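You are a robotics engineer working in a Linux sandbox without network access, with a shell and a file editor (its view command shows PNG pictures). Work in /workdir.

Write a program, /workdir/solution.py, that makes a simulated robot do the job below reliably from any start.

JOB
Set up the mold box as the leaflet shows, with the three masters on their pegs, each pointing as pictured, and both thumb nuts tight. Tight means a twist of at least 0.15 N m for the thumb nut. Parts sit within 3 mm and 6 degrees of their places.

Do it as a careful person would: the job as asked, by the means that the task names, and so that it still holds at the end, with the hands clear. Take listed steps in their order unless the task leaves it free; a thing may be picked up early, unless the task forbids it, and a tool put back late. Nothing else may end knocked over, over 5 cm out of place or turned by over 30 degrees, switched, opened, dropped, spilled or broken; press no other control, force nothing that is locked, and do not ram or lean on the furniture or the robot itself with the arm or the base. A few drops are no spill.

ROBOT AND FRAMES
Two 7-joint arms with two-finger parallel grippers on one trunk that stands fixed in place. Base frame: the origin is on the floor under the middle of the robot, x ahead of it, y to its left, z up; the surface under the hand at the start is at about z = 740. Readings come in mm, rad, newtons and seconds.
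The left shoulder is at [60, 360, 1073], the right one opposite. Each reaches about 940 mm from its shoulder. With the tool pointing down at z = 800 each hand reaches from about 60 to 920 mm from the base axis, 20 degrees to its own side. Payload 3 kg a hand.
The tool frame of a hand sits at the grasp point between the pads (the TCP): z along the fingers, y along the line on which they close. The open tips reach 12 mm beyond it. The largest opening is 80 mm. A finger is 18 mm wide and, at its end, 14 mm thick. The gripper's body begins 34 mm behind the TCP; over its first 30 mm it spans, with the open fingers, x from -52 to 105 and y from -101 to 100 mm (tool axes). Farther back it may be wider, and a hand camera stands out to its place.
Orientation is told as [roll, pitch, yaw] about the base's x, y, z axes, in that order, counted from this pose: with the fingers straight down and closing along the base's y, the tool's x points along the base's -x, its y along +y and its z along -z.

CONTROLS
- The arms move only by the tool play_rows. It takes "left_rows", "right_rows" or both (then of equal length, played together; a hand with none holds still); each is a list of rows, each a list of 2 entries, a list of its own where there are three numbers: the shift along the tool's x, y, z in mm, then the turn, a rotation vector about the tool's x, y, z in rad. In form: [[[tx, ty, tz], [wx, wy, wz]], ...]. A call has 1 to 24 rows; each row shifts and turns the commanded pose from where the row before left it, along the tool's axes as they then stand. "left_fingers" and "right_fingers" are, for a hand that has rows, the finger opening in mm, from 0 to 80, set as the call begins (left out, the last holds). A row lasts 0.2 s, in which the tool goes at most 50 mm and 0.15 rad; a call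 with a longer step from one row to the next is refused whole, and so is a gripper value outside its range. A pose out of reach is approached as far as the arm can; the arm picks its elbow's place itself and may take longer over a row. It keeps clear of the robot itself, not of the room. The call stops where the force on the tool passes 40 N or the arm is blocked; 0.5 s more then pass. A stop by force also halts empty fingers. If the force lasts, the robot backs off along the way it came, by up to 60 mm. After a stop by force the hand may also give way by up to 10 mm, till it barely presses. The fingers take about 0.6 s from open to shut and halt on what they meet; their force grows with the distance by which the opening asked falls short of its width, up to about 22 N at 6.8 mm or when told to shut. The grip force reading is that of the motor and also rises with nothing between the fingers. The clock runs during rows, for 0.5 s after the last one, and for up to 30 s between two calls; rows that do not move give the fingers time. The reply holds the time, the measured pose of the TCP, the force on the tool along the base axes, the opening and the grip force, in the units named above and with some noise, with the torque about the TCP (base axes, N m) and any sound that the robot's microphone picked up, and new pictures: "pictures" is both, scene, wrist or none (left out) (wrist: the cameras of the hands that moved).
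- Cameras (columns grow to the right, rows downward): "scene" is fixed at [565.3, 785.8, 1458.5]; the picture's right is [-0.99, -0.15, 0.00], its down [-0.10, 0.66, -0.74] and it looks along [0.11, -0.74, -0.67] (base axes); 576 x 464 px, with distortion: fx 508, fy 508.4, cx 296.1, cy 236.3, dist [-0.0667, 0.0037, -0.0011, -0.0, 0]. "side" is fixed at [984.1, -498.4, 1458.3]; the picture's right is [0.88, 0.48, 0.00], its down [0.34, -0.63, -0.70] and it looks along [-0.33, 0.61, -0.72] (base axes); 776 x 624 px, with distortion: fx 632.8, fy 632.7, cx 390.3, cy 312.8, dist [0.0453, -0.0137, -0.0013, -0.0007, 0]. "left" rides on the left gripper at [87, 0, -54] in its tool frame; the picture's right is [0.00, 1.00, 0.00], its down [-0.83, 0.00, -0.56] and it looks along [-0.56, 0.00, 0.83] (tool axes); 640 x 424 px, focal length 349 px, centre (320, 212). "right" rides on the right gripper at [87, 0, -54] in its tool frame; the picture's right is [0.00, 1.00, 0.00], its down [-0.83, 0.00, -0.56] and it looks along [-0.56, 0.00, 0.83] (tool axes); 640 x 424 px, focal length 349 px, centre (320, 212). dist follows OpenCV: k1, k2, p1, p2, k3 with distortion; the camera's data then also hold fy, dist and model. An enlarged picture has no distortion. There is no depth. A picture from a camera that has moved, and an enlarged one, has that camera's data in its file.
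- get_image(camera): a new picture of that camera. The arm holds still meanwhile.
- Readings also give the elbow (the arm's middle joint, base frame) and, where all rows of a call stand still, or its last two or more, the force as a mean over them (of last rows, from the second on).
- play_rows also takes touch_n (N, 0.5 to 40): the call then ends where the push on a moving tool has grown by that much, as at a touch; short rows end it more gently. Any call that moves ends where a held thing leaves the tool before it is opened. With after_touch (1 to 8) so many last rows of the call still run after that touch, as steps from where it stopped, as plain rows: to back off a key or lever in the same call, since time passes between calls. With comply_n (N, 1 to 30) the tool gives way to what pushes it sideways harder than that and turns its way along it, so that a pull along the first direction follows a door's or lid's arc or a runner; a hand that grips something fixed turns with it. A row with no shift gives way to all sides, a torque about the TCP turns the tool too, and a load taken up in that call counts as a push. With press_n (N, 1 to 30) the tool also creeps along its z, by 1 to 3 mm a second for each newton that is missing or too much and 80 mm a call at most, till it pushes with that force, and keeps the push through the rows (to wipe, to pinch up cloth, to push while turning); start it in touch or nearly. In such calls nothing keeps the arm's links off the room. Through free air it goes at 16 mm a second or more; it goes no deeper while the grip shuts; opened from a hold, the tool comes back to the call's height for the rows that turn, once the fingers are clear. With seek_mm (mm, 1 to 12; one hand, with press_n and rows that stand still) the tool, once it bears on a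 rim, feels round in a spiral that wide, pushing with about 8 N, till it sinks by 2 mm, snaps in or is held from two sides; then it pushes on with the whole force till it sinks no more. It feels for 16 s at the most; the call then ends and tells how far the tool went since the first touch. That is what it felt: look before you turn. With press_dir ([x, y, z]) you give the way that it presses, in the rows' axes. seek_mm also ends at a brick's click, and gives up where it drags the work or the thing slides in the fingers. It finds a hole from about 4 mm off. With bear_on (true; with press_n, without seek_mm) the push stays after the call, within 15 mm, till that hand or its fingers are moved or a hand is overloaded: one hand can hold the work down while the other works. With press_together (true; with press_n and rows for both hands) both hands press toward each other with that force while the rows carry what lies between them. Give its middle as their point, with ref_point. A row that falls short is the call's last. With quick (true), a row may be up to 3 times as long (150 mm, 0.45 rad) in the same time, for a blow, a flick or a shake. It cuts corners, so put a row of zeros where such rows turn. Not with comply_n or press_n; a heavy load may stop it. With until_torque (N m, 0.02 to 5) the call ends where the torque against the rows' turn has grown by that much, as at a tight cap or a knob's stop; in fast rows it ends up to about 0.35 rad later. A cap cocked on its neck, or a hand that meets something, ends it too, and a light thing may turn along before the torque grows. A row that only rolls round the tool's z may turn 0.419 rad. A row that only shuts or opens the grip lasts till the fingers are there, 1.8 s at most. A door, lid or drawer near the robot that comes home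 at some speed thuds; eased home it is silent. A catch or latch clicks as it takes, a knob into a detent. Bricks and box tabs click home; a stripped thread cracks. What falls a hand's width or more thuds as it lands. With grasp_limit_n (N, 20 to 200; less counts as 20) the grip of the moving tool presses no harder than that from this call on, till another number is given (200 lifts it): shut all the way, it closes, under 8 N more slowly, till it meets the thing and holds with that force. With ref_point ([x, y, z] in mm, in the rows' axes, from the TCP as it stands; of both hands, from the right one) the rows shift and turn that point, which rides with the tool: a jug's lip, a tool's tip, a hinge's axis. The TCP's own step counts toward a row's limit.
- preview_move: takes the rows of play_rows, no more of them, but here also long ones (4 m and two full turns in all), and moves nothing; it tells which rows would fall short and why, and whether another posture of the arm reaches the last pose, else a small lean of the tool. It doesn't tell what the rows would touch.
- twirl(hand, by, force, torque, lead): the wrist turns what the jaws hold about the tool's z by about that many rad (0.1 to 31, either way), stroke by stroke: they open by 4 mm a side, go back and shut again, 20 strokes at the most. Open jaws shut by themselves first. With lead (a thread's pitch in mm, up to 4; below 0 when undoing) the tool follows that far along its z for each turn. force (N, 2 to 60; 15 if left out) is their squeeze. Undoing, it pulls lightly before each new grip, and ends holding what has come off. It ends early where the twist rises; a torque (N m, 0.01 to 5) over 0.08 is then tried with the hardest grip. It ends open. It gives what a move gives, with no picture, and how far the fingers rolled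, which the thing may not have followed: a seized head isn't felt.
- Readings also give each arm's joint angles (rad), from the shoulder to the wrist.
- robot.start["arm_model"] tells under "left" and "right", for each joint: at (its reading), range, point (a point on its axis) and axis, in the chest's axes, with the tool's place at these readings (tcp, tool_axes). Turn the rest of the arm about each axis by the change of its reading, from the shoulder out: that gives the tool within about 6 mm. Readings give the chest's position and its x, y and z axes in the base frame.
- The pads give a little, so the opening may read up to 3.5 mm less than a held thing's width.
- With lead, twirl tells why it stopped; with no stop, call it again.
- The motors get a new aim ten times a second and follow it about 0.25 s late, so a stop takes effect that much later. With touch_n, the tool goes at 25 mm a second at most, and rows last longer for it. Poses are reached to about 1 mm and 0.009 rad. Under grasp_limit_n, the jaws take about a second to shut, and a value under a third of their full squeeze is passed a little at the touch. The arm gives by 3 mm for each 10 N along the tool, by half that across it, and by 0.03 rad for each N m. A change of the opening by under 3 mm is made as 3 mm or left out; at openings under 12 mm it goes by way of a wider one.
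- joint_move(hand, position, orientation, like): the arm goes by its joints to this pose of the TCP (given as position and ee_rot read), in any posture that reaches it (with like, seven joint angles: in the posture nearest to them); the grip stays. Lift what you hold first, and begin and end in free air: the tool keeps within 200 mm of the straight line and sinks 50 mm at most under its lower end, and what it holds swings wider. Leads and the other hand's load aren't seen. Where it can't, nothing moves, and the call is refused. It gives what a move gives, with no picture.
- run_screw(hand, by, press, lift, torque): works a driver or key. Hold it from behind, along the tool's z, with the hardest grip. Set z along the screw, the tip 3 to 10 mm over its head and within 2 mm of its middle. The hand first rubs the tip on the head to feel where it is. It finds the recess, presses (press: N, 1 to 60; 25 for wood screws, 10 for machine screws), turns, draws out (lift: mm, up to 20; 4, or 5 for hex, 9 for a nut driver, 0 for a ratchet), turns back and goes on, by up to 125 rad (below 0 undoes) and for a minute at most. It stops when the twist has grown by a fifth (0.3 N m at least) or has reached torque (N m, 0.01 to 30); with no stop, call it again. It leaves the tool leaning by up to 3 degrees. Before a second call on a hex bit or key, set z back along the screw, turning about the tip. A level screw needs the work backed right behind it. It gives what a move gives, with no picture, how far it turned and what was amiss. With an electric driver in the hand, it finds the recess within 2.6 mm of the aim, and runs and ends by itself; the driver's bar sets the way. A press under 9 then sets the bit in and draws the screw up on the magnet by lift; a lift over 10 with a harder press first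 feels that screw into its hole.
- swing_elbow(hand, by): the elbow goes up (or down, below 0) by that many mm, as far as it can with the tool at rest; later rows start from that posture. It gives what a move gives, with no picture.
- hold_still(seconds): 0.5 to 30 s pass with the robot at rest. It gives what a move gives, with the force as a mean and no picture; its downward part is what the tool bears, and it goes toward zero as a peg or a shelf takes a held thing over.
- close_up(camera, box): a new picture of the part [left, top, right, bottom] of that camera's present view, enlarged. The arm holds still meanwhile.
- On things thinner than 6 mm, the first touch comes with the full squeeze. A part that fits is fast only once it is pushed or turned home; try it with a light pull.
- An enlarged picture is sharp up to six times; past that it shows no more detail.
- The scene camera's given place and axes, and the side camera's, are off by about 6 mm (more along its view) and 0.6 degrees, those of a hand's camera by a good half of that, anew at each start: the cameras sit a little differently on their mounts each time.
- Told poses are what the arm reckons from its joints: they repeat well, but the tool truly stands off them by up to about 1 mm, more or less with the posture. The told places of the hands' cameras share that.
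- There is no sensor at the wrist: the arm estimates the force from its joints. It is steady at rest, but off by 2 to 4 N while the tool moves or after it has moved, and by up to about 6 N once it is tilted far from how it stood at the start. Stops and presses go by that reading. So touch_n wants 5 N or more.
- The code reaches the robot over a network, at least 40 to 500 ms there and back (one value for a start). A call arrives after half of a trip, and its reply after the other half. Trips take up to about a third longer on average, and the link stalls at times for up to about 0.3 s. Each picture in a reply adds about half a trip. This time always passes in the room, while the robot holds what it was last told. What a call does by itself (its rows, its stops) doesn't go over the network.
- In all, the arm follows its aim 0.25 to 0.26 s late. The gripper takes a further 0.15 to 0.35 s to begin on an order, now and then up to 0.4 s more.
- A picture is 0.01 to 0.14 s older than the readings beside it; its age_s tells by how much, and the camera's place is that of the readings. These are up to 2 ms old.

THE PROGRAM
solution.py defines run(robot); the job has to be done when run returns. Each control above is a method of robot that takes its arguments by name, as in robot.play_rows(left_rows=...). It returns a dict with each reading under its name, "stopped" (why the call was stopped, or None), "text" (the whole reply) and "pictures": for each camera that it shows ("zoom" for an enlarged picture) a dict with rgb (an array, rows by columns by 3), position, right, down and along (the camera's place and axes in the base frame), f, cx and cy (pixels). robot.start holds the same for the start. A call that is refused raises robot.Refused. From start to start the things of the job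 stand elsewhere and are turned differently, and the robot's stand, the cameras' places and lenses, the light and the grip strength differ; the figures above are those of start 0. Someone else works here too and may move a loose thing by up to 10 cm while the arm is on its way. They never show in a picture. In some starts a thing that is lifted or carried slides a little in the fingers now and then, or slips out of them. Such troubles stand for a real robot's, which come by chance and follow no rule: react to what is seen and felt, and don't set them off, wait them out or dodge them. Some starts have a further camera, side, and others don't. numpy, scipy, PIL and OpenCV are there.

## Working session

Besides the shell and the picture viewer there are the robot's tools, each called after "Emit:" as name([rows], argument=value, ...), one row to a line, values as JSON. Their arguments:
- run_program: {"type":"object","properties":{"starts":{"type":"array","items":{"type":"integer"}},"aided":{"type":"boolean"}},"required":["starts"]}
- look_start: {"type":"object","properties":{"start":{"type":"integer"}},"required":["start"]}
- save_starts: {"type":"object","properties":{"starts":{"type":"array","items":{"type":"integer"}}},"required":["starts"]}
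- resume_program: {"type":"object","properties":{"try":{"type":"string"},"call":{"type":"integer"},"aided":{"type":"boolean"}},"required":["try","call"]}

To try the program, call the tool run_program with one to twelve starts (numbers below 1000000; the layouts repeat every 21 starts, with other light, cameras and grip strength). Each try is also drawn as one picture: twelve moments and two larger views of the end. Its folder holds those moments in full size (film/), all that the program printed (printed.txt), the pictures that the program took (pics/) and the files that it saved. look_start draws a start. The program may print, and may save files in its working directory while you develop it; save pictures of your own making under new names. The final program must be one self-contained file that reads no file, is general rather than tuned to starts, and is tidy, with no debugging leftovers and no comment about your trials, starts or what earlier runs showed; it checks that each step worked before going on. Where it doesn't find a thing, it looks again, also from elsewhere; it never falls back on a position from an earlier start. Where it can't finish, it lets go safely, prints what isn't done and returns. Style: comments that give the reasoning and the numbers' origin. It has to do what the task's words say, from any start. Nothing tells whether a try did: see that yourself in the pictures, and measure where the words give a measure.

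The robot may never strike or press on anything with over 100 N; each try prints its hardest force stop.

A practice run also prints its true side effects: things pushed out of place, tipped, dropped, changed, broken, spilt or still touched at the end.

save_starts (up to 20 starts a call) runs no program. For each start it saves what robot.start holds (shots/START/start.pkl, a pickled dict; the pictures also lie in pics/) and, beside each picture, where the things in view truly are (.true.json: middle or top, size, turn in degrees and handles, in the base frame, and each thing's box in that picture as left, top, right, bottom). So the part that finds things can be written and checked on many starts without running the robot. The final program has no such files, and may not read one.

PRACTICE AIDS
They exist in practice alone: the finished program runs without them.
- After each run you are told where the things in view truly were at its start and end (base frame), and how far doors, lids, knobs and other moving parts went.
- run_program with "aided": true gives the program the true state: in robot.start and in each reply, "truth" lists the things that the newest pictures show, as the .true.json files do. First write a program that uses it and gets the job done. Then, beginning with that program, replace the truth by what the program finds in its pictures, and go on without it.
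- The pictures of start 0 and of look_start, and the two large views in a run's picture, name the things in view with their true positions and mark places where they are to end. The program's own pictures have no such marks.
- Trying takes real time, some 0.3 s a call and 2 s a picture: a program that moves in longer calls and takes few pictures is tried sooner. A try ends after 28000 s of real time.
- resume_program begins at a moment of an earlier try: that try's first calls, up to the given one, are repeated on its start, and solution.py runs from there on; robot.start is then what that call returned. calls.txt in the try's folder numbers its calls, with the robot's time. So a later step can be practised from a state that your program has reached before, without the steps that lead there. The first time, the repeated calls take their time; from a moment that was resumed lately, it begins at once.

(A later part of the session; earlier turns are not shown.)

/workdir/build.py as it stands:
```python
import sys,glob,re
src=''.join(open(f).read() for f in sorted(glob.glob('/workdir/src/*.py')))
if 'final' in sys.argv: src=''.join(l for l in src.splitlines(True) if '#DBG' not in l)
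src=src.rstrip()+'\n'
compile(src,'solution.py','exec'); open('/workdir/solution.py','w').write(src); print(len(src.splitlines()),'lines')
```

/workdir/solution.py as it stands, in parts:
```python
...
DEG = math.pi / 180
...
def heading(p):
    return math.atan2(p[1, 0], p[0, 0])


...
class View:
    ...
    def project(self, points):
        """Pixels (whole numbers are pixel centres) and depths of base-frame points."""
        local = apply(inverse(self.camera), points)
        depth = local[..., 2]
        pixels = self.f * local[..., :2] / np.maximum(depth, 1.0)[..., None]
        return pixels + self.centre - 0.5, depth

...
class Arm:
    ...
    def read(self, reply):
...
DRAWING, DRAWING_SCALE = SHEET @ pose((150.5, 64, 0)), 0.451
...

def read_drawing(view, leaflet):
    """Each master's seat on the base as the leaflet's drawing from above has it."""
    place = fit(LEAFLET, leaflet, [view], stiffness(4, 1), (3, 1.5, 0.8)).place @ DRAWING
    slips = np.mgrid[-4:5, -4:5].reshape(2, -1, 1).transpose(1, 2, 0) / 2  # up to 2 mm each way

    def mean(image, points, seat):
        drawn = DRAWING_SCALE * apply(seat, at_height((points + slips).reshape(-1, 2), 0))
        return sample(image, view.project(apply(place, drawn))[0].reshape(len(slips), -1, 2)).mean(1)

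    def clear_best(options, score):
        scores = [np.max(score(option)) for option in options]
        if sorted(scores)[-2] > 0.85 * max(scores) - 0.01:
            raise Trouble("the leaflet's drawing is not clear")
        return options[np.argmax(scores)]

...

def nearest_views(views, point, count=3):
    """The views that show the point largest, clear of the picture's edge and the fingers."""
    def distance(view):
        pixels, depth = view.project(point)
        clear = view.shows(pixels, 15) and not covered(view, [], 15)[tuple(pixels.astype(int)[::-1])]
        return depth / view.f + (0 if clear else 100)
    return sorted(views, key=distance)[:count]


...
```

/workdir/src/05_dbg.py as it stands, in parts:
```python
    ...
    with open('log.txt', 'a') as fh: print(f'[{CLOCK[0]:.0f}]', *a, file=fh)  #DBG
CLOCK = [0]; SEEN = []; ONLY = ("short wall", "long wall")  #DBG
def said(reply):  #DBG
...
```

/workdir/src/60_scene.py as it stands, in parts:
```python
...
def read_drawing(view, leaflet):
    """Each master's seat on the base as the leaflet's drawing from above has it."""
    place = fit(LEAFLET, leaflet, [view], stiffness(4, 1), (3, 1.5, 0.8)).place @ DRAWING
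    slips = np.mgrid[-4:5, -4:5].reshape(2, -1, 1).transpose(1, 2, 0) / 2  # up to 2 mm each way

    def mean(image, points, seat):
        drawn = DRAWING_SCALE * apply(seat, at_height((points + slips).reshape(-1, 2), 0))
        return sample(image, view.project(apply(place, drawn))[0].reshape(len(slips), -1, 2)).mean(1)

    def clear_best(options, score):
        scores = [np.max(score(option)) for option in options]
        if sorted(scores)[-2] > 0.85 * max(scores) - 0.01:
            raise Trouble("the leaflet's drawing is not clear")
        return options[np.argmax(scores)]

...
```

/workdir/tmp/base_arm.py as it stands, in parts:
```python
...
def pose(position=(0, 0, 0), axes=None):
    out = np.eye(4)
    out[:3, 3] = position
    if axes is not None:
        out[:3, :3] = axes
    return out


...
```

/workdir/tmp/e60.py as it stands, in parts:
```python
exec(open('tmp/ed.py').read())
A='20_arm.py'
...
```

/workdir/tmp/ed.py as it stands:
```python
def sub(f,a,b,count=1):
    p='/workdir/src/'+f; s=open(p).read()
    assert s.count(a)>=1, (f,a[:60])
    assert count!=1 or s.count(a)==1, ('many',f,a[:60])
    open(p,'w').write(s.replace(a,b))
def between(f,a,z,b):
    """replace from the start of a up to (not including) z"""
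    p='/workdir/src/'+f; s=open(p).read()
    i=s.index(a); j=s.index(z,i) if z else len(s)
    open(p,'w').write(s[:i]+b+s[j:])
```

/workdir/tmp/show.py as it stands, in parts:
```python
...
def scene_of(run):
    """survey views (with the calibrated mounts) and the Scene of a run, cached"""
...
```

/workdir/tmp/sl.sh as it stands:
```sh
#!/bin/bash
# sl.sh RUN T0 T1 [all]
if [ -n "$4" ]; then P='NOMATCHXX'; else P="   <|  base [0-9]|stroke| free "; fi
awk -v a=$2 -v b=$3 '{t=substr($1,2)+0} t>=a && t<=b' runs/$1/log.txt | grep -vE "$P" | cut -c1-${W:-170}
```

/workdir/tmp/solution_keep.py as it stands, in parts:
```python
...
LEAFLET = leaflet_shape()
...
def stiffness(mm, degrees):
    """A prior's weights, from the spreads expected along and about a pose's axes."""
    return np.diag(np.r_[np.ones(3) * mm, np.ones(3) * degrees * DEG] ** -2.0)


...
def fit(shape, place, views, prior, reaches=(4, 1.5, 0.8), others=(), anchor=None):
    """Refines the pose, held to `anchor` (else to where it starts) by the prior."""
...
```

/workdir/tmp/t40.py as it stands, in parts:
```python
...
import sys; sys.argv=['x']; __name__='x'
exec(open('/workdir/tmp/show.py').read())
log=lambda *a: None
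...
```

```bash
cd /workdir && for r in 11 16 8 9; do echo == $r; grep -E "hover|led|down|sought|  in |confirm|TROUBLE|doesn|elbow|unwind|SHORT" runs/019_start$r/log.txt | sed -E 's/stopped in row.*got/STOP/; s/\[ *([-0-9. ]+)\]$/[\1]/' | cut -c1-140; done
```

```text
== 11
[86]   hover (0.2 0.5 -0.8 | -0.3 -0.1 -0.1)
[90]   led None (0.5 0.4 -2.1 | -0.2 -0.5 -0.2) [-3.1  1.   4.6]
[91]   down 8 3.3 [-1.3  1.1  1.4]
[93]   down 14 3.0 [-3.4  1.3 13.5]
[110]   sought -0.2 [2.7 0.  4.3]
[110]   in (7.4 -0.3 -2.0 | 1.0 -6.1 0.5) [3.  -0.1  3.8]
[118]   confirm short wall 19 0.92 0.83/240 (0.6 -0.1 -0.2 | -0.1 0.2 0.1) true-est [-0.1, 0.4, -0.0] dyaw -180 tilt 0
[143]   hover (0.2 -0.1 0.5 | -0.2 -0.3 -0.1)
[147]   led None (-0.2 1.1 -1.4 | 0.5 0.1 0.1) [-0.4  1.1 -0.3]
[148]   down 8 -0.1 [-0.6  1.5  3.8]
[149]   in (0.0 0.5 0.6 | 0.3 -0.1 0.0) [-1.1  1.  -0.4]
[157]   confirm short wall 26 0.90 0.86/238 (0.0 0.2 0.1 | 0.2 0.0 0.1) true-est [-0.7, 0.7, -0.3] dyaw -180 tilt 0
[181]   hover (-0.3 0.1 0.0 | -0.2 -0.3 0.0)
[185]   down 8 -2.0 [0.2 -0.6 -0.6]
[190]   led None (-0.2 0.7 -1.2 | 0.1 -0.2 0.2) [-3.4  1.   0.7]
[191]   down 8 -1.0 [-2.   0.9  1.7]
[192]   in (0.2 -0.2 -0.6 | -0.2 -0.3 0.1) [-1.   1.1 -1.4]
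[200]   confirm long wall 33 0.99 0.89/260 (-0.4 -0.7 -0.3 | -0.4 -0.0 -0.0) true-est [-0.2, -0.9, -0.3] dyaw -180 tilt 0
[225]   hover (0.3 0.4 0.2 | 0.0 0.1 0.1)
[230]   down 8 -1.9 [-0.5  0.8  0.6]
[235]   led None (0.5 0.7 -0.7 | 0.3 -0.4 -0.0) [-0.3  1.6 -0.9]
[236]   down 8 -0.4 [-1.7 -0.8  3.9]
[237]   in (-0.1 0.6 0.2 | 0.3 0.3 0.2) [0.1  1.9 -0.9]
[244]   confirm long wall 40 0.94 0.86/260 (-0.4 0.5 -0.5 | 0.4 -0.0 0.1) true-est [-0.8, 0.0, -0.4] dyaw -180 tilt 0
== 16
[84]   hover (-0.3 -0.4 -0.0 | 0.2 -0.0 -0.1)
[88]   led None (0.5 -0.3 -0.5 | 0.0 0.1 -0.2) [0.6 0.7 0.4]
[90]   down 8 1.2 [-0.6 -0.4  0.2]
[90]   in (0.3 -0.5 1.3 | -0.3 0.4 -0.3) [-0.6 -0.4  0.3]
[98]   confirm short wall 19 1.00 0.88/238 (0.3 0.2 0.4 | 0.0 -0.1 -0.1) true-est [0.0, 0.1, 0.1] dyaw -180 tilt 0
[123]   hover (-0.3 0.1 -0.1 | 0.3 -0.0 0.1)
[126]   led None (-0.3 -0.8 -0.2 | -0.3 0.1 -0.0) [-0.8  0.3  0.2]
[128]   down 8 1.0 [-2.1  1.   5.3]
[128]   in (0.7 -0.2 1.5 | -0.3 0.2 0.1) [-0.6 -0.4 -1.2]
[136]   confirm short wall 26 1.00 0.85/238 (0.5 0.4 -0.2 | 0.2 0.1 -0.0) true-est [-0.4, 0.6, 0.3] dyaw -180 tilt 0
[154] TROUBLE the long wall slipped out of the fingers 
[169] TROUBLE the long wall slipped out of the fingers 
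[202]   hover (0.1 -0.1 -0.5 | 0.1 -0.3 -0.1)
[206]   down 8 -1.9 [-0.4  0.3  1.1]
[211]   led None (-0.6 0.4 -3.7 | 0.2 -0.7 0.1) [-6.8  1.2  6.2]
[212]   down 8 4.8 [-2.4  0.4  0.1]
[214]   down 14 3.7 [-4.7  1.5  2.7]
[216]   down 14 4.1 [-6.5  2.4  4.8]
[225]   sought 0.3 [-0.3 -0.9  2.2]
[226]   in (1.9 -0.7 -0.6 | 0.8 -2.9 -0.2) [0.  -1.1  1.9]
[233]   confirm long wall 42 0.98 0.94/198 (-0.5 -0.4 -0.2 | -0.4 0.1 0.1) true-est [1.0, 0.5, -0.2] dyaw -180 tilt 0
[275]    elbow left [-1.213  0.253  1.682  2.276  0.414  0.621 -2.501]
[280]    unwind left [-2.414  0.983  2.414  2.691 -0.614  1.34   0.426]
[295]   hover (0.5 -0.1 -0.1 | 0.1 0.1 0.1)
[299]   down 8 -5.2 [-0.1  0.6  1.9]
[304]   led None (0.1 -0.1 1.5 | 0.4 -0.7 0.0) [-1.6 -2.6  4.3]
[306]   down 8 2.1 [0.  -0.5  1.1]
[307]   down 14 2.0 [-3.5 -3.2 11. ]
[324]   sought 1.6 [1.6  4.2 11. ]
[325]   down 14 1.5 [-1.3  1.7 18.9]
[326]   in (-1.4 -3.1 1.3 | 0.4 0.2 0.3) [0.3  3.5 11.8]
[334]   confirm long wall 52 0.98 0.94/228 (0.0 0.1 -0.1 | 0.4 -0.1 0.0) true-est [-0.2, 0.8, -0.4] dyaw -180 tilt 1
[338]    unwind right [0.209 -0.759 -0.312  2.733 -0.225  1.15   0.07 ]
== 8
[80]   hover (-0.0 -0.3 -0.1 | 0.1 0.2 0.2)
[84]   led None (-0.3 -0.4 -0.0 | 0.0 -0.1 0.1) [-1.   3.2  1.4]
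[86]   down 8 0.5 [-0.4  1.   0.8]
[86]   in (0.1 -0.3 0.9 | 0.2 0.5 0.2) [-0.8  0.9  2. ]
[94]   confirm short wall 19 0.99 0.74/212 (0.3 0.1 0.2 | 0.1 -0.1 0.0) true-est [0.7, -0.3, 0.1] dyaw -180 tilt 0
[119]   hover (0.4 0.1 -0.3 | -0.4 -0.2 -0.0)
[123]   led None (0.1 0.2 1.1 | -0.1 0.4 0.1) [-0.6  0.7  2.1]
[124]   down 8 1.0 [-0.4  0.7  0.3]
[125]   in (0.1 0.1 1.1 | -0.2 0.2 -0.1) [-0.5  0.9  0.4]
[133]   confirm short wall 26 0.96 0.73/211 (-0.6 -0.0 -0.1 | 0.1 0.0 0.1) true-est [-0.0, 0.3, 0.1] dyaw -180 tilt 0
[156]   hover (0.5 0.4 0.5 | -0.1 0.1 0.0)
[160]   down 8 -3.7 [-1.2  1.8  0.7]
[165]   led None (0.1 0.0 1.0 | 0.3 -0.2 0.2) [-1.1  1.6  0.5]
[166]   down 8 -2.0 [0.4 0.4 4.4]
[167]   in (-0.6 0.3 -1.8 | 0.2 0.0 0.1) [-0.3  1.6  1.8]
[175]   confirm long wall 33 0.99 0.93/266 (0.1 0.9 -0.3 | 1.1 -0.1 -0.0) true-est [0.0, 0.3, -0.1] dyaw -180 tilt 0
[192] TROUBLE the long wall slipped out of the fingers 
[226]   hover (-0.0 -1.0 0.5 | -0.4 -0.1 -0.4)
[230]   down 8 -3.6 [-1.4  0.   2.5]
[235]   led None (-0.3 0.1 -2.0 | 0.3 -0.8 0.1) [-6.8  0.1  7.8]
[236]   down 8 3.9 [-2.3  1.5  2.3]
[238]   down 14 3.9 [-3.1 -0.4  1.2]
[255]   sought 3.2 [-5.5  8.6  6.7]
[256]   down 14 3.2 [-8.7  8.9 16.7]
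[257]   it doesn't go in
[265]   hover (0.7 0.7 0.2 | 0.1 0.2 -0.5)
[269]   down 8 -4.4 [0.7 0.2 0.5]
[274]   led None (-1.9 -1.7 1.2 | 0.2 -0.1 -0.1) [-0.6  1.3  1.4]
[275]   down 8 2.0 [-1.6  1.8 -0.2]
[277]   down 14 2.0 [-3.2  2.4 11.4]
[293]   sought 1.6 [7.2 8.8 8.1]
[295]   down 14 1.6 [4.2 11.  16.9]
[296]   in (-3.3 -1.6 1.5 | 0.7 0.5 -0.1) [8.5 7.1 4.2]
[304]   confirm long wall 48 1.00 0.93/205 (-0.2 -0.3 -0.0 | -0.2 0.1 0.0) true-est [-0.8, 0.1, 0.1] dyaw 0 tilt 1
== 9
[36]    elbow right [0.407  1.016  0.131  1.175  0.668  0.791 -1.581]
[92]   hover (0.2 0.2 -0.2 | 0.2 -0.3 -0.1)
[95]   led None (-1.4 -0.0 -0.3 | 0.3 -0.2 -0.1) [-0.6  0.3  1.3]
[97]   down 8 -0.6 [-3.5  1.3  4.5]
[98]   in (-0.7 -0.3 -0.3 | 0.1 0.2 0.1) [-3.8  1.2  2.3]
[107]   confirm short wall 19 0.90 0.79/238 (0.5 -0.3 -0.1 | -0.1 -0.1 0.0) true-est [0.1, -0.3, 0.2] dyaw -180 tilt 0
[134]   hover (-0.0 -0.7 0.0 | -0.2 -0.1 -0.2)
[138]   led None (0.7 0.5 0.3 | -0.0 -0.1 0.2) [-0.8  1.6  0. ]
[140]   down 8 -0.0 [-1.1 -1.   1. ]
[141]   in (-0.5 0.5 0.1 | 0.2 0.2 -0.4) [-1.3 -0.9  1.5]
[149]   confirm short wall 26 0.99 0.87/238 (0.5 -0.3 -0.2 | -0.2 0.1 -0.1) true-est [-1.1, -0.2, 0.0] dyaw -180 tilt 0
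[173]   hover (-0.2 -0.2 0.0 | 0.2 0.2 -0.1)
[178]   down 8 -2.4 [1.7 0.8 0.5]
[183]   led None (-0.0 -0.5 -0.7 | 0.0 -0.4 -0.3) [1.6 -2.3  1.4]
[184]   down 8 -1.1 [2.2 -1.8  3.1]
[185]   in (-0.4 0.3 -1.1 | -0.0 0.1 -0.1) [1.5 -2.6  1.7]
[194]   confirm long wall 33 1.00 0.94/261 (0.6 -0.2 0.2 | -0.1 -0.1 -0.0) true-est [0.8, 0.1, 0.4] dyaw -180 tilt 0
[219]   hover (-0.4 0.2 0.1 | -0.1 0.2 0.3)
[224]   down 8 -2.2 [-0.1 -0.5 -1. ]
[229]   led None (-0.7 -0.5 -2.0 | 0.2 -0.3 0.1) [2.6 -0.8  2. ]
[230]   down 8 -0.1 [-1.1 -1.9  4.9]
[231]   in (-0.2 -0.1 0.6 | 0.3 0.5 0.1) [-0.2 -0.6 -1. ]
[240]   confirm long wall 40 0.96 0.94/260 (0.3 -0.0 -0.2 | -0.0 0.0 0.0) true-est [0.1, 0.3, 0.1] dyaw -180 tilt 0
```

```bash
cd /workdir && sed -i 's/ONLY = ("short wall", "long wall")/ONLY = ()/' src/05_dbg.py && cat tmp/show.py | head -60; sed -n 104,118p src/60_scene.py; W=150 tmp/sl.sh 016_start11 30 75 | grep -v "patch" | head -20; cat runs/016_start11/printed.txt | head
```

```text
"""show.py RUN n1 n2 ... : crops of views with the noted fits drawn; prefix f = full view"""
import sys
exec(open('/workdir/tmp/off.py').read())
KIND={k.name:k for k in MASTERS+(SHORT_WALL,LONG_WALL,BAR,NUT)}; KIND['base']=BASE
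def stream(f):
    out=[]
    try:
        with open(f,'rb') as fh:
            while True: out.append(pickle.load(fh))
    except (EOFError,FileNotFoundError): pass
    return out
def rundir(run): return sorted(glob.glob(f'/workdir/runs/{run}'))[-1]
def views(run,ns=None):
    out={}
    for d in stream(rundir(run)+'/views.pkl'):
        if ns is None or d['number'] in ns:
            v=View.__new__(View); v.__dict__.update(d); v.rgb=cv2.imdecode(d['png'],1).astype(np.float32); v.cache={}; out[d['number']]=v
    return out
def notes(run): return stream(rundir(run)+'/notes.pkl')
def crop(v,items,S=330,bare=False):
    if not items: return cv2.resize(bgr(v),(S*3//2,S))
    k,p=items[0]; px=v.project(apply(p,k.corners))[0]; c=np.clip(px.mean(0),0,v.size); r=min(212,max(np.ptp(px,axis=0).max()*0.7,30)); sc=S/(2*r)
    w=copy.copy(v); M=np.array([[sc,0,-(c[0]-r+.5)*sc+sc/2-.5],[0,sc,-(c[1]-r+.5)*sc+sc/2-.5]])
    im=cv2.warpAffine(bgr(v),M,(S,S),flags=cv2.INTER_CUBIC)
    for k,p in ([] if bare else items):
        pts,_,_,kk=k.seen_edges(p,v,fingers_in(v))
        for q,t in zip(v.project(pts)[0],kk): cv2.circle(im,tuple(np.round((M@[*q,1])*16).astype(int).tolist()),14,{1:(0,255,0),0:(255,255,0),-1:(255,0,255)}[t],-1,cv2.LINE_AA,4)
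    return im
if __name__=='__main__':
    run=sys.argv[1]; A=sys.argv[2:]; V=views(run,[int(a.lstrip('fbB')) for a in A]); N=notes(run); ims=[]
    for a in A:
        n=int(a.lstrip('fbB')); it=[(KIND[d.get('kind','base')],d['place']) for d in N if d['number']==n and ('kind' in d)!=(a[0]=='B')][-1:]
        ims.append(bgr(V[n]) if a[0]=='f' else crop(V[n],it,bare=a[0]=='b'))
    mont(ims,2 if A[0][0]=='f' else 4,'/workdir/tmp/m1.png',None,A)
def scene_of(run):
    """survey views (with the calibrated mounts) and the Scene of a run, cached"""
    f='/workdir/tmp/scene_%s.pkl'%run
    V=views(run); mount={}; table={}
    for n,v in V.items():
        if n>=12: mount[v.hand]=inverse(v.tool)@v.camera
        if v.table is not None: table[v.hand]=v.table
    for n in range(12):
        v=V[n]; v.table=table[v.hand]
        if v.hand in mount: v.camera=v.tool@mount[v.hand]
    import os
    if os.path.exists(f): d=pickle.load(open(f,'rb'))
    else:
        S=[V[n] for n in range(8)]; base=fit(BASE,find_base(S),S,FLAT,(3,1.5,.8)).place; sc=Scene(S,base)
        d=dict(base=base,board=sc.board,rack=sc.rack,leaflet=sc.leaflet,table_edge=sc.table_edge); pickle.dump(d,open(f,'wb'))
    sc=Scene.__new__(Scene); sc.__dict__.update(d); sc.loose=[]; sc.seated=[]; sc.last_seen={}; sc.base_lost=False
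    return V,sc
    # The triangle tells which way round the base is drawn.
    core = (TRIANGLE + 2 * TRIANGLE.mean(0)) / 3
    place = place @ clear_best([np.eye(4), HALF_TURN], lambda way: mean(likeness(view, "orange"), core, way))
    seats, light = {}, view.rgb.max(2) / view.table.max()
    for kind in MASTERS:
        # Colour tells the peg. It blurs more than brightness, which tells the way it points.
        peg = clear_best([pose((k * PEG_PITCH, 0, 0)) for k in (-1, 0, 1)],
                         lambda seat: mean(likeness(view, kind.colour), arc(4), seat))
        rim, ways = along_outline(kind.prisms[0].outline, 1.0)
        outward = ways[:, ::-1] * (1, -1)
        seats[kind] = clear_best([peg @ pose(axes=about_z(q * math.pi / 2)) for q in range(4)],
                                 lambda seat: mean(light, rim - 1.6 * outward, seat)
                                 - mean(light, rim + 0.3 * outward, seat))
    return seats

[36]    at left [ 0.346  0.206 -0.119  2.267  0.038  0.677 -1.004]
[40]    at left [ 0.616  0.206 -0.23   2.272  0.072  0.667  0.932]
[40] base (600.3 189.9 756.0 | 0.0 0.0 60.5) true-est [0.7, 0.1, -0.5] dyaw -1 tilt 0 ['(-0.5 3.7 -5.0 | 0.4 0.3 -0.0)', '(-1.0 1.7 -2.0 | 0.1 -0.2 -0
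[40] loose ['short w', 'long wa', 'short w', 'long wa', 'heart', 'drop', 'thumb n', 'star', 'thumb n', 'clamp b', 'clamp b']
[60]    at left [ 0.316  0.782 -0.103  1.29   0.103  0.864 -0.089]
[68]    at right [ 0.459  0.944  0.237  1.086 -0.464  0.766  0.593]
Looking again: the leaflet's drawing is not clear
Looking again: the leaflet's drawing is not clear
Trying again: the long wall doesn't go in
Trying again: the clamp bar is not in its seat
The mold box is set up and both thumb nuts are tight.
```

```bash
cd /workdir && export OMP_NUM_THREADS=1 OPENBLAS_NUM_THREADS=1 && python build.py && grep -l "not clear" runs/*/printed.txt; python tmp/show.py 016_start11 f13 f15 f17 f16
```

```text
2488 lines
runs/016_start11/printed.txt
```

View /workdir/tmp/m1.png

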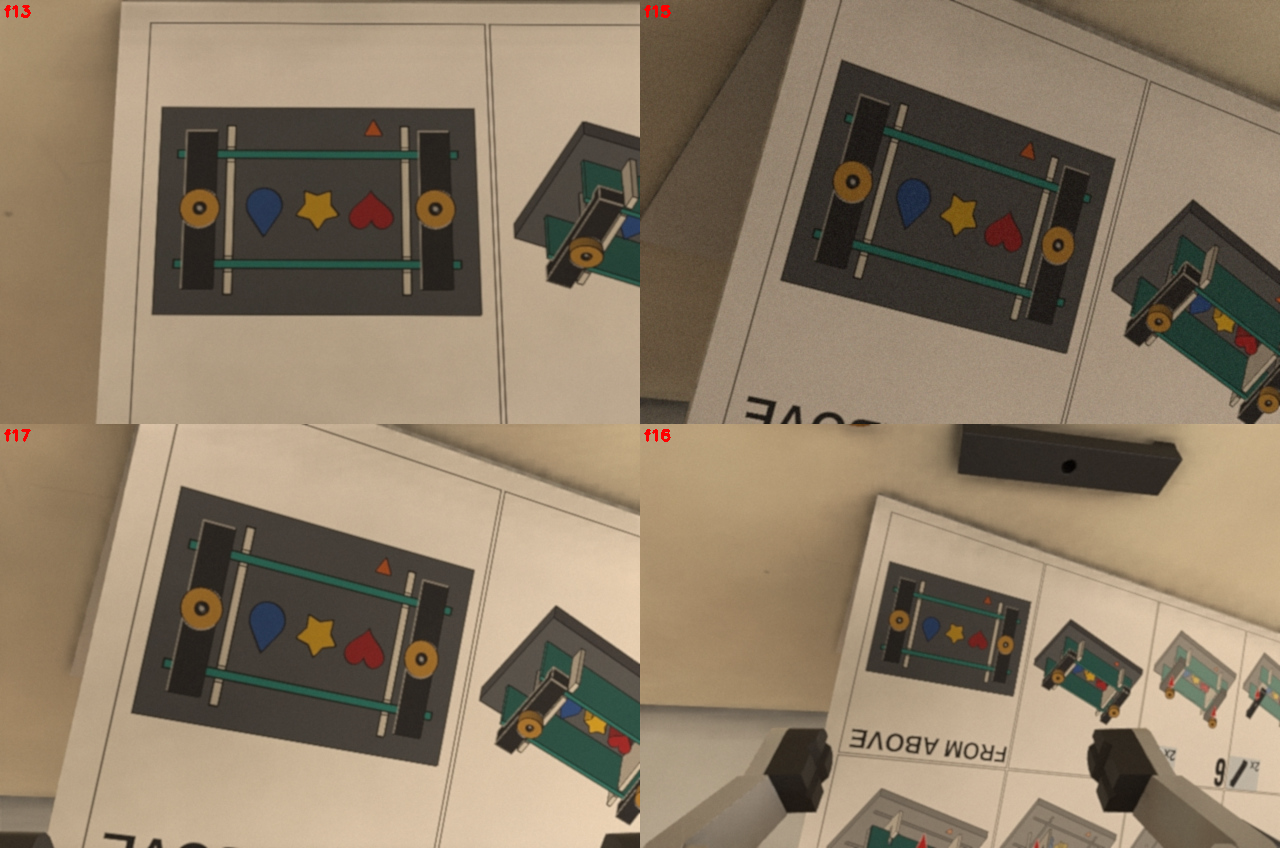

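```bash
cd /workdir && export OMP_NUM_THREADS=1 OPENBLAS_NUM_THREADS=1 && cat src/45_colour.py && cat > tmp/t41.py <<'E'
import sys
__name__='x'
exec(open('/workdir/tmp/show.py').read())
import inspect,re
src=open('/workdir/solution.py').read()
code=src[src.index('def read_drawing'):src.index('def nearest_views')].replace('        if sorted(scores)[-2] >','        OUT.append(np.round(sorted(scores)[::-1][:2],3).tolist())\n        if False and sorted(scores)[-2] >')
exec(code)
for run in sys.argv[1:]:
    V,sc=scene_of(run)
    for n,v in V.items():
        if 12<n<19 and v.f>500 and np.linalg.norm(v.project((sc.leaflet@DRAWING)[:3,3])[0]-v.size/2)<80:
            OUT=[]; s=read_drawing(v,sc.leaflet)
            print(run,n,OUT,[(k.name,int(p[0,3]),round(heading(p)/DEG)) for k,p in s.items()])
E
python tmp/t41.py 016_start11 016_start8 016_start9
```

```text
# ---------------------------------------------------------------------------
# Colours, taken against the table's own, which cancels light, cast and exposure
# ---------------------------------------------------------------------------

# Ranges of hue (degrees), saturation and brightness, from samples of each material.
COLOURS = {
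    "red": ((-28, 12), (0.40, 9), (0.12, 9)),
    "orange": ((8, 30), (0.45, 9), (0.45, 9)),
    "yellow": ((30, 64), (0.53, 9), (0.12, 9)),
    "teal": ((155, 203), (0.33, 9), (0.10, 9)),
    "blue": ((207, 250), (0.42, 9), (0.15, 9)),
    "table": ((-99, 999), (-1, 0.12), (0.8, 9)),
    "wood": ((18, 52), (0.16, 0.55), (0.45, 9)),
    "white": ((180, 275), (0.06, 0.3), (0.62, 9)),
    "dark": ((-99, 999), (-1, 0.42), (-1, 0.62)),
    "black": ((-99, 999), (-1, 0.45), (-1, 0.45)),
}


def table_colour(rgb, guess):
    """The median of the pixels that are about the table's guessed colour."""
    ratios = np.log((rgb.reshape(-1, 3) + 1) / guess)
    level = ratios.mean(1, keepdims=True)
    like = (np.abs(ratios - level).max(1) < 0.06) & (np.abs(level[:, 0]) < 0.6)
    return np.median(rgb.reshape(-1, 3)[like], 0) if like.mean() > 0.03 else guess


def commonest_colour(views):
    """Most of the work area is bare table, so the median of its colour ratios is the table's."""
    spots = at_height(np.mgrid[540:860:8, -550:650:8].reshape(2, -1).T, TABLE_Z)
    colours = []
    for view in views:
        pixels = view.project(spots)[0]
        colours.append(sample(view.rgb, pixels[view.shows(pixels)][None])[0] + 1)
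    colours = np.concatenate(colours)
    ratios = np.median(colours / colours[:, 1:2], 0)
    return table_colour(colours, ratios * np.percentile(colours[:, 1], 60))


def likeness(view, colour):
    """A picture from 0 to 1 of how well each pixel fits the colour."""
    if "hsv" not in view.cache:
        smooth = cv2.GaussianBlur(view.rgb, (0, 0), 0.7)
        balanced = smooth / table_colour(smooth[::4, ::4], view.table).astype(np.float32)
        view.cache["hsv"] = cv2.cvtColor(balanced, cv2.COLOR_RGB2HSV)
        view.cache["hsv"][..., 0] = (view.cache["hsv"][..., 0] + 60) % 360 - 60
    if colour not in view.cache:
        # A bar's sheen (0.4) and its shadow (0.45) come close, so black fades slowly.
        widths = (8, 0.1, 0.3 if colour == "black" else 0.08)
        ramps = [np.minimum(values - low, high - values) / width + 0.5 for values, (low, high), width
                 in zip(cv2.split(view.cache["hsv"]), COLOURS[colour], widths)]
        view.cache[colour] = np.clip(np.min(ramps, 0), 0, 1)
    return view.cache[colour]


016_start11 13 [[0.38499999046325684, 0.0], [1.0, 0.0], [0.03400000184774399, 0.028999999165534973], [1.0, 0.0], [0.09700000286102295, 0.09700000286102295], [1.0, 0.0], [0.0729999989271164, 0.06400000303983688]] [('heart', -34, 180), ('star', 0, 90), ('drop', 34, 90)]
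016_start11 15 [[1.0, 0.0], [1.0, 0.0], [0.07599999755620956, 0.06800000369548798], [1.0, 0.0], [0.31299999356269836, 0.12200000137090683], [1.0, 0.0], [0.15399999916553497, 0.10100000351667404]] [('heart', -34, 180), ('star', 0, 0), ('drop', 34, 0)]
016_start11 17 [[1.0, 0.0], [1.0, 0.0], [0.21299999952316284, 0.10700000077486038], [1.0, 0.0], [0.38100001215934753, 0.10499999672174454], [1.0, 0.0], [0.15700000524520874, 0.07800000160932541]] [('heart', -34, 180), ('star', 0, 0), ('drop', 34, 0)]
016_start8 13 [[1.0, 0.0], [1.0, 0.0], [0.2409999966621399, 0.11999999731779099], [1.0, 0.0], [0.4189999997615814, 0.1080000028014183], [1.0, 0.0], [0.21799999475479126, 0.11299999803304672]] [('heart', -34, 180), ('star', 0, 0), ('drop', 34, 0)]
016_start9 13 [[1.0, 0.0], [1.0, 0.0], [0.3160000145435333, 0.15299999713897705], [1.0, 0.0], [0.503000020980835, 0.11900000274181366], [1.0, 0.0], [0.27900001406669617, 0.1379999965429306]] [('heart', -34, 180), ('star', 0, 0), ('drop', 34, 0)]
```

```bash
cd /workdir && export OMP_NUM_THREADS=1 OPENBLAS_NUM_THREADS=1 && cat > tmp/e61.py <<'E'
exec(open('tmp/ed.py').read())
sub('60_scene.py','''    place = fit(LEAFLET, leaflet, [view], stiffness(4, 1), (3, 1.5, 0.8)).place @ DRAWING
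''','''    # The survey sees the sheet's foot from afar, which leaves the drawing some 6 mm in doubt.
    place = max((fit(LEAFLET, leaflet @ pose((u, v, 0)), [view], stiffness(4, 1), (4, 2, 1, 0.6))
                 for u in (0, -5, 5) for v in (0, -6, 6)), key=lambda result: result.support).place @ DRAWING
''')
sub('60_scene.py','> 0.85 * max(scores) - 0.01:','> 0.75 * max(scores) - 0.01:')
E
python tmp/e61.py && python build.py && python tmp/t41.py 016_start11 016_start8 016_start9 016_start10 016_start15 016_start16 016_start19 016_start20 010_start0 010_start3 010_start7 010_start14| sed -E 's/([0-9]\.[0-9]{3})[0-9]+/\1/g'
```

```text
2490 lines
016_start11 13 [[1.0, 0.0], [1.0, 0.0], [0.208, 0.104], [1.0, 0.0], [0.363, 0.098], [1.0, 0.0], [0.152, 0.076]] [('heart', -34, 180), ('star', 0, 0), ('drop', 34, 0)]
016_start11 15 [[1.0, 0.0], [1.0, 0.0], [0.076, 0.070], [1.0, 0.0], [0.319, 0.122], [1.0, 0.0], [0.152, 0.100]] [('heart', -34, 180), ('star', 0, 0), ('drop', 34, 0)]
016_start11 17 [[1.0, 0.0], [1.0, 0.0], [0.212, 0.108], [1.0, 0.0], [0.379, 0.104], [1.0, 0.0], [0.156, 0.079]] [('heart', -34, 180), ('star', 0, 0), ('drop', 34, 0)]
016_start8 13 [[1.0, 0.0], [1.0, 0.0], [0.240, 0.119], [1.0, 0.0], [0.418, 0.108], [1.0, 0.0], [0.217, 0.112]] [('heart', -34, 180), ('star', 0, 0), ('drop', 34, 0)]
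016_start9 13 [[1.0, 0.0], [1.0, 0.0], [0.317, 0.153], [1.0, 0.0], [0.503, 0.119], [1.0, 0.0], [0.282, 0.140]] [('heart', -34, 180), ('star', 0, 0), ('drop', 34, 0)]
016_start10 13 [[0.0, 0.0], [0.486, 0.035], [0.116, 0.078], [0.207, 0.0], [0.037, 0.037], [0.293, 0.0], [0.013, 0.002]] [('heart', -34, -90), ('star', 0, 90), ('drop', 34, 90)]
016_start15 13 [[1.0, 0.0], [1.0, 0.0], [0.352, 0.173], [1.0, 0.0], [0.565, 0.134], [1.0, 0.0], [0.245, 0.115]] [('heart', -34, 180), ('star', 0, 0), ('drop', 34, 0)]
016_start16 13 [[1.0, 0.0], [1.0, 0.0], [0.344, 0.173], [1.0, 0.0], [0.586, 0.140], [1.0, 0.0], [0.319, 0.159]] [('heart', -34, 180), ('star', 0, 0), ('drop', 34, 0)]
016_start19 13 [[1.0, 0.0], [1.0, 0.0], [0.238, 0.116], [1.0, 0.0], [0.407, 0.104], [1.0, 0.0], [0.203, 0.103]] [('heart', -34, 180), ('star', 0, 0), ('drop', 34, 0)]
016_start20 13 [[1.0, 0.0], [1.0, 0.0], [0.268, 0.135], [1.0, 0.0], [0.469, 0.115], [1.0, 0.0], [0.237, 0.115]] [('heart', -34, 180), ('star', 0, 0), ('drop', 34, 0)]
010_start0 13 [[1.0, 0.0], [1.0, 0.0], [0.241, 0.120], [1.0, 0.0], [0.416, 0.104], [1.0, 0.0], [0.216, 0.114]] [('heart', -34, 180), ('star', 0, 0), ('drop', 34, 0)]
010_start3 13 [[1.0, 0.0], [1.0, 0.0], [0.303, 0.145], [1.0, 0.0], [0.522, 0.126], [1.0, 0.0], [0.266, 0.128]] [('heart', -34, 180), ('star', 0, 0), ('drop', 34, 0)]
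010_start7 13 [[1.0, 0.0], [1.0, 0.0], [0.273, 0.134], [1.0, 0.0], [0.474, 0.112], [1.0, 0.0], [0.275, 0.137]] [('heart', -34, 180), ('star', 0, 0), ('drop', 34, 0)]
010_start14 13 [[1.0, 0.0], [1.0, 0.0], [0.319, 0.157], [1.0, 0.0], [0.527, 0.126], [1.0, 0.0], [0.217, 0.104]] [('heart', -34, 180), ('star', 0, 0), ('drop', 34, 0)]
```

```bash
cd /workdir && W=170 tmp/sl.sh 016_start19 574 629.1 all | grep -v "   at " | cut -c1-170; python tmp/show.py 016_start19 $(grep -E "offered|load" runs/016_start19/log.txt | tail -3 | awk '{print "f"$3}') 
```

```text
[574]   patch thumb nut [787. 110. 752.] 0.97 0.70 ('(779.6 112.2 751.7 | 49.7 75.2 23.7)', np.float32(0.7699462))
[574]  grasp thumb nut left cost 11.6 grip (-6.7 6.7 4.0 | -128.7 53.3 74.3) open 45
[585]   locate thumb nut [87, 88] 0.78 0.56/136 (779.8 113.0 751.9 | 62.8 67.5 38.4) true-est [0.5, -0.8, 0.1] dyaw -1 tilt 90
[592]   load 89 0.97 0.82/44 (-0.2 0.1 0.7 | -0.2 0.4 -0.2) w 22.4 true-est [0.8, -1.4, -0.2] dyaw 0 tilt 90
[594]  aside thumb nut cost inf (540.0 70.0 740.0 | 0.0 0.0 0.0)
[594]  hand over thumb nut cost 4.8 (1.8 0.5 15.2 | -2.4 17.9 14.9) [ 0.16 -0.93 -0.34] [-0.02  0.8  -0.59]
[606]   load 90 0.84 0.83/45 (-0.1 0.2 0.1 | 0.1 -0.2 0.0) w 22.4 true-est [-0.5, -1.8, -0.7] dyaw 3 tilt 57
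[610]   offered 91 0.87 (0.6 -2.0 1.6 | 0.0 0.5 0.0)
[615]   taken 0.0 24.946473340526012 (-1.3 0.7 -5.8 | -0.3 -0.5 -0.2) [-3.9 -9.6  8.4]
[623] TROUBLE the right hand missed the thumb nut 
[623]  put back thumb nut
[629]    unwind left [-2.416  0.983  2.41   2.69  -0.609  1.34   0.417]
[629] TROUBLE a move was refused: it found no way there; nothing moved 
[629]  aside thumb nut cost inf (540.0 70.0 740.0 | 0.0 0.0 0.0)
[629]  hand over thumb nut cost 4.7 (1.8 0.5 15.2 | -2.4 17.9 14.9) [ 0.16 -0.93 -0.34] [-0.02  0.8  -0.59]
[629]    unwind left [-2.416  0.983  2.41   2.69  -0.609  1.34   0.417]
[629] TROUBLE a move was refused: it found no way there; nothing moved 
[629]  put back thumb nut
[629]    unwind left [-2.416  0.983  2.41   2.69  -0.609  1.34   0.417]
[629] TROUBLE a move was refused: it found no way there; nothing moved 
[629]  aside thumb nut cost inf (540.0 70.0 740.0 | 0.0 0.0 0.0)
[629]  hand over thumb nut cost 4.7 (1.8 0.5 15.2 | -2.4 17.9 14.9) [ 0.16 -0.93 -0.34] [-0.02  0.8  -0.59]
[629]    unwind left [-2.416  0.983  2.41   2.69  -0.609  1.34   0.417]
[629] TROUBLE a move was refused: it found no way there; nothing moved 
[629]  put back thumb nut
[629]    unwind left [-2.416  0.983  2.41   2.69  -0.609  1.34   0.417]
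[629] TROUBLE a move was refused: it found no way there; nothing moved 
[629]  aside thumb nut cost inf (540.0 70.0 740.0 | 0.0 0.0 0.0)
[629]  hand over thumb nut cost 4.7 (1.8 0.5 15.2 | -2.4 17.9 14.9) [ 0.16 -0.93 -0.34] [-0.02  0.8  -0.59]
[629]    unwind left [-2.416  0.983  2.41   2.69  -0.609  1.34   0.417]
[629] TROUBLE a move was refused: it found no way there; nothing moved 
[629]  put back thumb nut
[629]    unwind left [-2.416  0.983  2.41   2.69  -0.609  1.34   0.417]
[629] TROUBLE a move was refused: it found no way there; nothing moved 
[629]  aside thumb nut cost inf (540.0 70.0 740.0 | 0.0 0.0 0.0)
[629]  hand over thumb nut cost 4.7 (1.8 0.5 15.2 | -2.4 17.9 14.9) [ 0.16 -0.93 -0.34] [-0.02  0.8  -0.59]
[629]    unwind left [-2.416  0.983  2.41   2.69  -0.609  1.34   0.417]
[629] TROUBLE a move was refused: it found no way there; nothing moved 
[629] GAVE UP a move was refused: it found no way there; nothing moved
[629]  put back thumb nut
[629]    unwind left [-2.416  0.983  2.41   2.69  -0.609  1.34   0.417]
[629]    unwind left [-2.416  0.983  2.41   2.69  -0.609  1.34   0.417]
[629] SCORE BAD 11 [('thumb nut', [124.7, 235.1, 252.5], 0.0, 90)]
```

View /workdir/tmp/m1.png

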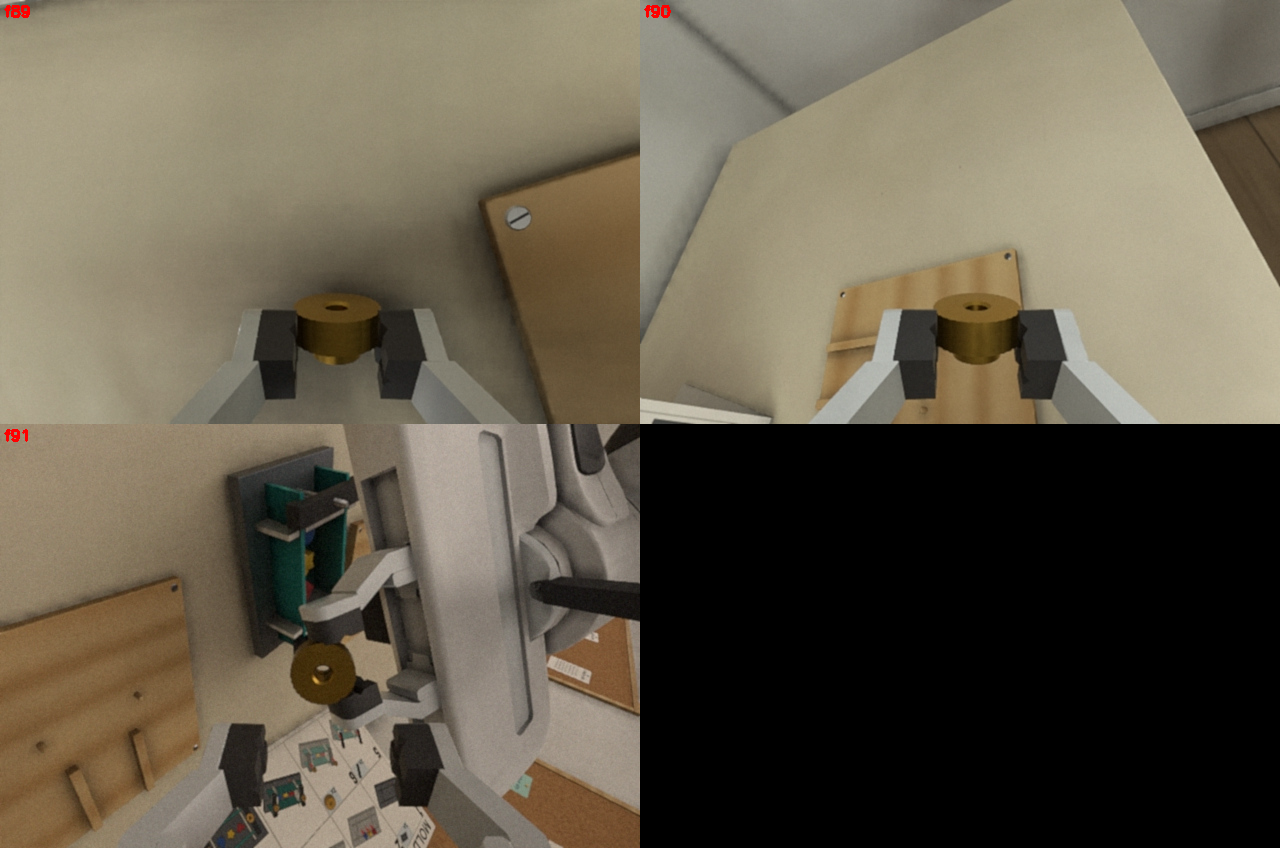

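```bash
cd /workdir && sed -n 1,34p src/70_plan.py; grep -n "def shared_grips" -A62 src/70_plan.py; sed -n 164,176p src/40_parts.py; sed -n 178,217p src/40_parts.py
```

```text
# ---------------------------------------------------------------------------
# Planning: what the hand would touch, and which grips work at both ends
# ---------------------------------------------------------------------------


# The hand as boxes in the tool's frame, from the brief and from the other hand's pictures:
# ranges of x, |y| and z, and 1 where y counts from half the opening.
HAND_BOXES = np.array([
    (-9, 9, 0, 14.2, -13, 12, 1), (-10, 10, 7, 20, -21, -13, 1), (-10.5, 10.5, 11, 26, -33, -21, 1),  # finger
    (-20, 20, 0, 101, -65, -33, 0), (-30, 30, 0, 101, -100, -65, 0),  # body
    (-52, -28, 0, 17, -80, -45, 0),  # plug
    (74, 110, 0, 15, -80, -47, 0), (30, 74, 0, 8, -80, -68, 0),  # camera and its stalk
    (-55, 55, 0, 55, -135, -100, 0), (-90, 90, 0, 90, -200, -135, 0)], np.float32)  # wrist


def hand_points():
    """Points on the boxes' fronts for shut fingers, and the side to which opening moves each."""
    points, sides = [], []
    for x0, x1, y0, y1, _, z, finger in HAND_BOXES:
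        gap = 4 if z > 0 else 6 if z > -50 else 15 if z > -90 else 30
        xs, ys = (np.linspace(a, b, 1 + math.ceil((b - a) / gap)) for a, b in ((x0, x1), (y0, y1)))
        for side in (1, -1):
            points += [(x, side * y, z) for x in xs for y in ys]
            sides += [side * finger] * (len(xs) * len(ys))
    return np.array(points, np.float32), np.array(sides, np.float32)


HAND, HAND_SIDES = hand_points()


def hand_at(tool, opening):
    return apply(tool, HAND + np.outer(HAND_SIDES, (0, opening / 2, 0)))


232:def shared_grips(kind, grip, width, costs, count):
233-    """Of the kind's grips with finite costs, the cheapest that a second hand can take
234-    while a first has this one: their indices, and their costs with the room counted in."""
235-    first = [hand_at(grip @ pose((0, 0, -back)), width + spare) for back, spare in ((0, 0), (0, 12), (20, 12))]
236-    obstacles, found = np.concatenate(first + [kind.points[::2]]), []
237-    order = np.argsort(costs)[:np.sum(np.isfinite(costs))]
238-    for some in np.array_split(order, 1 + len(order) // 60):
239-        gaps = hand_gap(kind.grips[some], kind.widths[some], first[0]) if len(some) else []
240-        for k, gap in zip(some, gaps):
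241-            if gap > 2.5:
242-                coming = np.array([kind.grips[k] @ pose((0, 0, -back)) for back in (0, 20, 45)])
243-                gap = min(gap, hand_gap(coming, kind.widths[k] + 14, obstacles).min())
244-                if gap > 2.5:
245-                    found.append((costs[k] + 6 / gap, k))
246-        if len(found) >= count:
247-            break
248-    return sorted(found)[:count]
249-
250-
251-def meeting(giver, taker, relief, kind, grips):
252-    """The cost and pose of the best way to hold the part in the air between the two hands,
253-    each of which comes from its own side and not from below."""
254-    places = np.tile(np.eye(4), (len(ATTITUDES), 1, 1))
255-    places[:, :3, :3], places[:, :3, 3] = ATTITUDES, (560, 0, 930) - ATTITUDES @ kind.middle
256-    costs = 0
257-    for arm, grip in zip((giver, taker), grips):
258-        tools = places @ grip
259-        ahead, outward, up = tools[:, 0, 2], arm.side * tools[:, 1, 2], tools[:, 2, 2]
260-        costs = costs + reach_cost(arm, tools) + 2 * outward + 3 * up + 2 * np.maximum(0, -ahead)
261-        costs[(up > 0.15) | (outward > 0.3)] = np.inf
262-    for k in np.argsort(costs)[:20]:
263-        if relief.headroom(places[k] @ np.array(grips), 60, 10, None).min() > 10:
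264-            return costs[k], places[k]
265-    return np.inf, None
266-
267-
268-def dragged(base, stud, way, length):
269-    """The base's poses, 4 mm apart, as the stud at this x is pulled along a line.
270-
271-    It swings in behind the stud: friction acts as on a mass with a radius of gyration of 65 mm."""
272-    poses = []
273-    for _ in range(round(length / 4)):
274-        lever = stud * base[:3, 0]
275-        point = base[:3, 3] + lever + 4 * way
276-        axes = about_z(4 * np.cross(lever, way)[2] / (65 ** 2 + stud ** 2)) @ base[:3, :3]
277-        base = pose(point - stud * axes[:, 0], axes)
278-        poses.append(base)
279-    return np.array(poses)
280-
281-
    return Kind("clamp bar", "black", [prism], ways, 2,
                [marking(arc(3.6), 9.5, 1), marking(arc(3.6), 0, 1, -1)], alike=[HALF_TURN])


# The masters' holds: closing direction, where along their y, and a cost for the less steady.
HEART = master("heart", "red", heart_outline(), [(90, 0, 0), (0, -6.5, 0.3), (45, -4, 0.6), (135, -4, 0.6)])
STAR = master("star", "yellow", arc(1, start=90, end=450, count=10) * np.tile([[14.5], [8.7]], (5, 1)),
              [(90 + 72 * k, 0, 0) for k in range(5)], (11.5, 13.5), fold=5)
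DROP = master("drop", "blue", np.r_[arc(11.4, (0, -2.35), 146.2, 393.8, 24), [(0, 18.15)]],
              [(0, -2.35, 0.2), (34, -2.35, 0), (146, -2.35, 0), (90, 0, 0.8)])
MASTERS = (HEART, STAR, DROP)
SHORT_WALL = wall("short wall", "white", 110, LONG_WALL_Y, True)
LONG_WALL = wall("long wall", "teal", 180, SHORT_WALL_X, False)
BAR = bar()
NUT = Kind("thumb nut", "yellow", [Prism(arc(12.5), 5, 14), Prism(arc(7, count=20), 0, 5)],
           [way for a in range(0, 180, 15) for way in flank_jaws(a, (0, 0, 9.5), (6, 8.5, 11))],
           1.5, [marking(arc(4.1), 14, 1), marking(arc(4.1), 0, 1, -1)],
           alike=[pose(axes=about_z(a * DEG)) for a in range(30, 360, 30)])


def finger_prisms(opening):
    """The fingers as the hand's own camera has them in its way (tool frame)."""
    half = opening / 2
    profile = np.array([(0, 12), (0, -6.5), (7, -6.5), (11, -22), (11, -36), (27, -36),
                        (27, -20), (14.5, -6), (14.5, 12)]) + (half, 0)
    across = pose(axes=np.array([[0, 1, 0], [0, 0, 1], [1, 0, 0.0]]).T)
    return [Prism(profile, -9.3, 9.3, across), Prism((profile * (-1, 1))[::-1], -9.3, 9.3, across)]


def fingers_in(view):
    if view.opening is None:
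        return []
    if "fingers" not in view.cache:
        view.cache["fingers"] = [(Shape(finger_prisms(view.opening), 30), view.tool)]
    return view.cache["fingers"]


def pad_lines(opening):
    """The black pads' sharpest lines: the seam to the white finger, the tip, the back edge.

    Returns them as a shape, and for each of its points the way into the black.
    """
    rows, inward, facing = [], [], np.tile((0.85, 0, -0.53), 2)
    for side in (-1, 1):
        for a, b, way in (((8.8, 9.42, -4.5), (8.8, 9.42, 7.5), (0, -side, 0)),
                          ((8.8, 2, 9.25), (8.8, 8, 9.25), (0, 0, -1)),
                          ((-8.8, 2, -5.7), (-8.8, 6, -5.7), (0, 0, 1))):
            points = (np.linspace(a, b, 8) + (0, opening / 2, 0)) * (1, side, 1)
            rows += [np.r_[p, unit(points[1] - points[0]), facing, 1] for p in points]
            inward += [way] * 8
    return Shape([block(0, 1, 0, 1, -200, -199)], 9, None, [np.array(rows)], edged=0), np.array(inward)
```

```bash
cd /workdir && grep -E "hand over|taken" runs/0{08,09,1*}*/log.txt | sed 's#runs/##; s#/log.txt:##; s/_start/_/' | grep -B1 taken | grep -v '^--' | sed -E 's/([0-9]\.[0-9])[0-9]{5,}/\1/' | cut -c1-125 | head -50; sed -n 300,345p runs/016_start19/calls.txt | grep -E " 6[0-2][0-9]\.[0-9] s" | paste - - - -
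```

```text
010_14[152]  hand over heart cost -4.7 (-0.0 -0.9 16.0 | 0.0 0.0 180.0) [-0.02  0.89 -0.45] [ 0.17 -0.92 -0.35]
010_14[168]   taken 24.4 25.2 (0.7 -0.1 -0.4 | 0.0 -0.1 0.3) [-3.7  0.1 -1.3]
010_17[183]  hand over star cost -0.8 (5.3 2.1 20.3 | -7.5 23.2 35.5) [-0.07  1.    0.03] [ 0.02 -0.99 -0.12]
010_17[202]   taken 25.9 26.2 (0.3 0.2 -0.2 | -0.2 0.1 -0.0) [-4.1  1.6  1.9]
016_19[594]  hand over thumb nut cost 4.8 (1.8 0.5 15.2 | -2.4 17.9 14.9) [ 0.16 -0.93 -0.34] [-0.02  0.8  -0.59]
016_19[615]   taken 0.0 24.9 (-1.3 0.7 -5.8 | -0.3 -0.5 -0.2) [-3.9 -9.6  8.4]
019_16[250]  hand over long wall cost -3.1 (-42.7 0.0 47.8 | -0.0 -18.0 -0.0) [ 0.06 -0.54 -0.84] [-0.17  0.82 -0.54]
019_16[268]   taken 4.3 5.0 (-0.2 -0.0 -0.6 | -0.3 0.3 -0.3) [ 0.8  1.  -1.3]
```

```bash
cd /workdir && grep -E " 6[0-2][0-9]\.[0-9] s" runs/016_start19/calls.txt | paste - - - -
```

```text
378 601.4 s play_rows	379 606.0 s play_rows	380 606.1 s get_image	381 608.7 s play_rows
382 610.5 s play_rows	383 610.7 s get_image	384 612.9 s play_rows	385 615.1 s play_rows
386 616.9 s play_rows	387 618.7 s play_rows	388 620.3 s play_rows	389 622.8 s play_rows
390 628.7 s play_rows			
```

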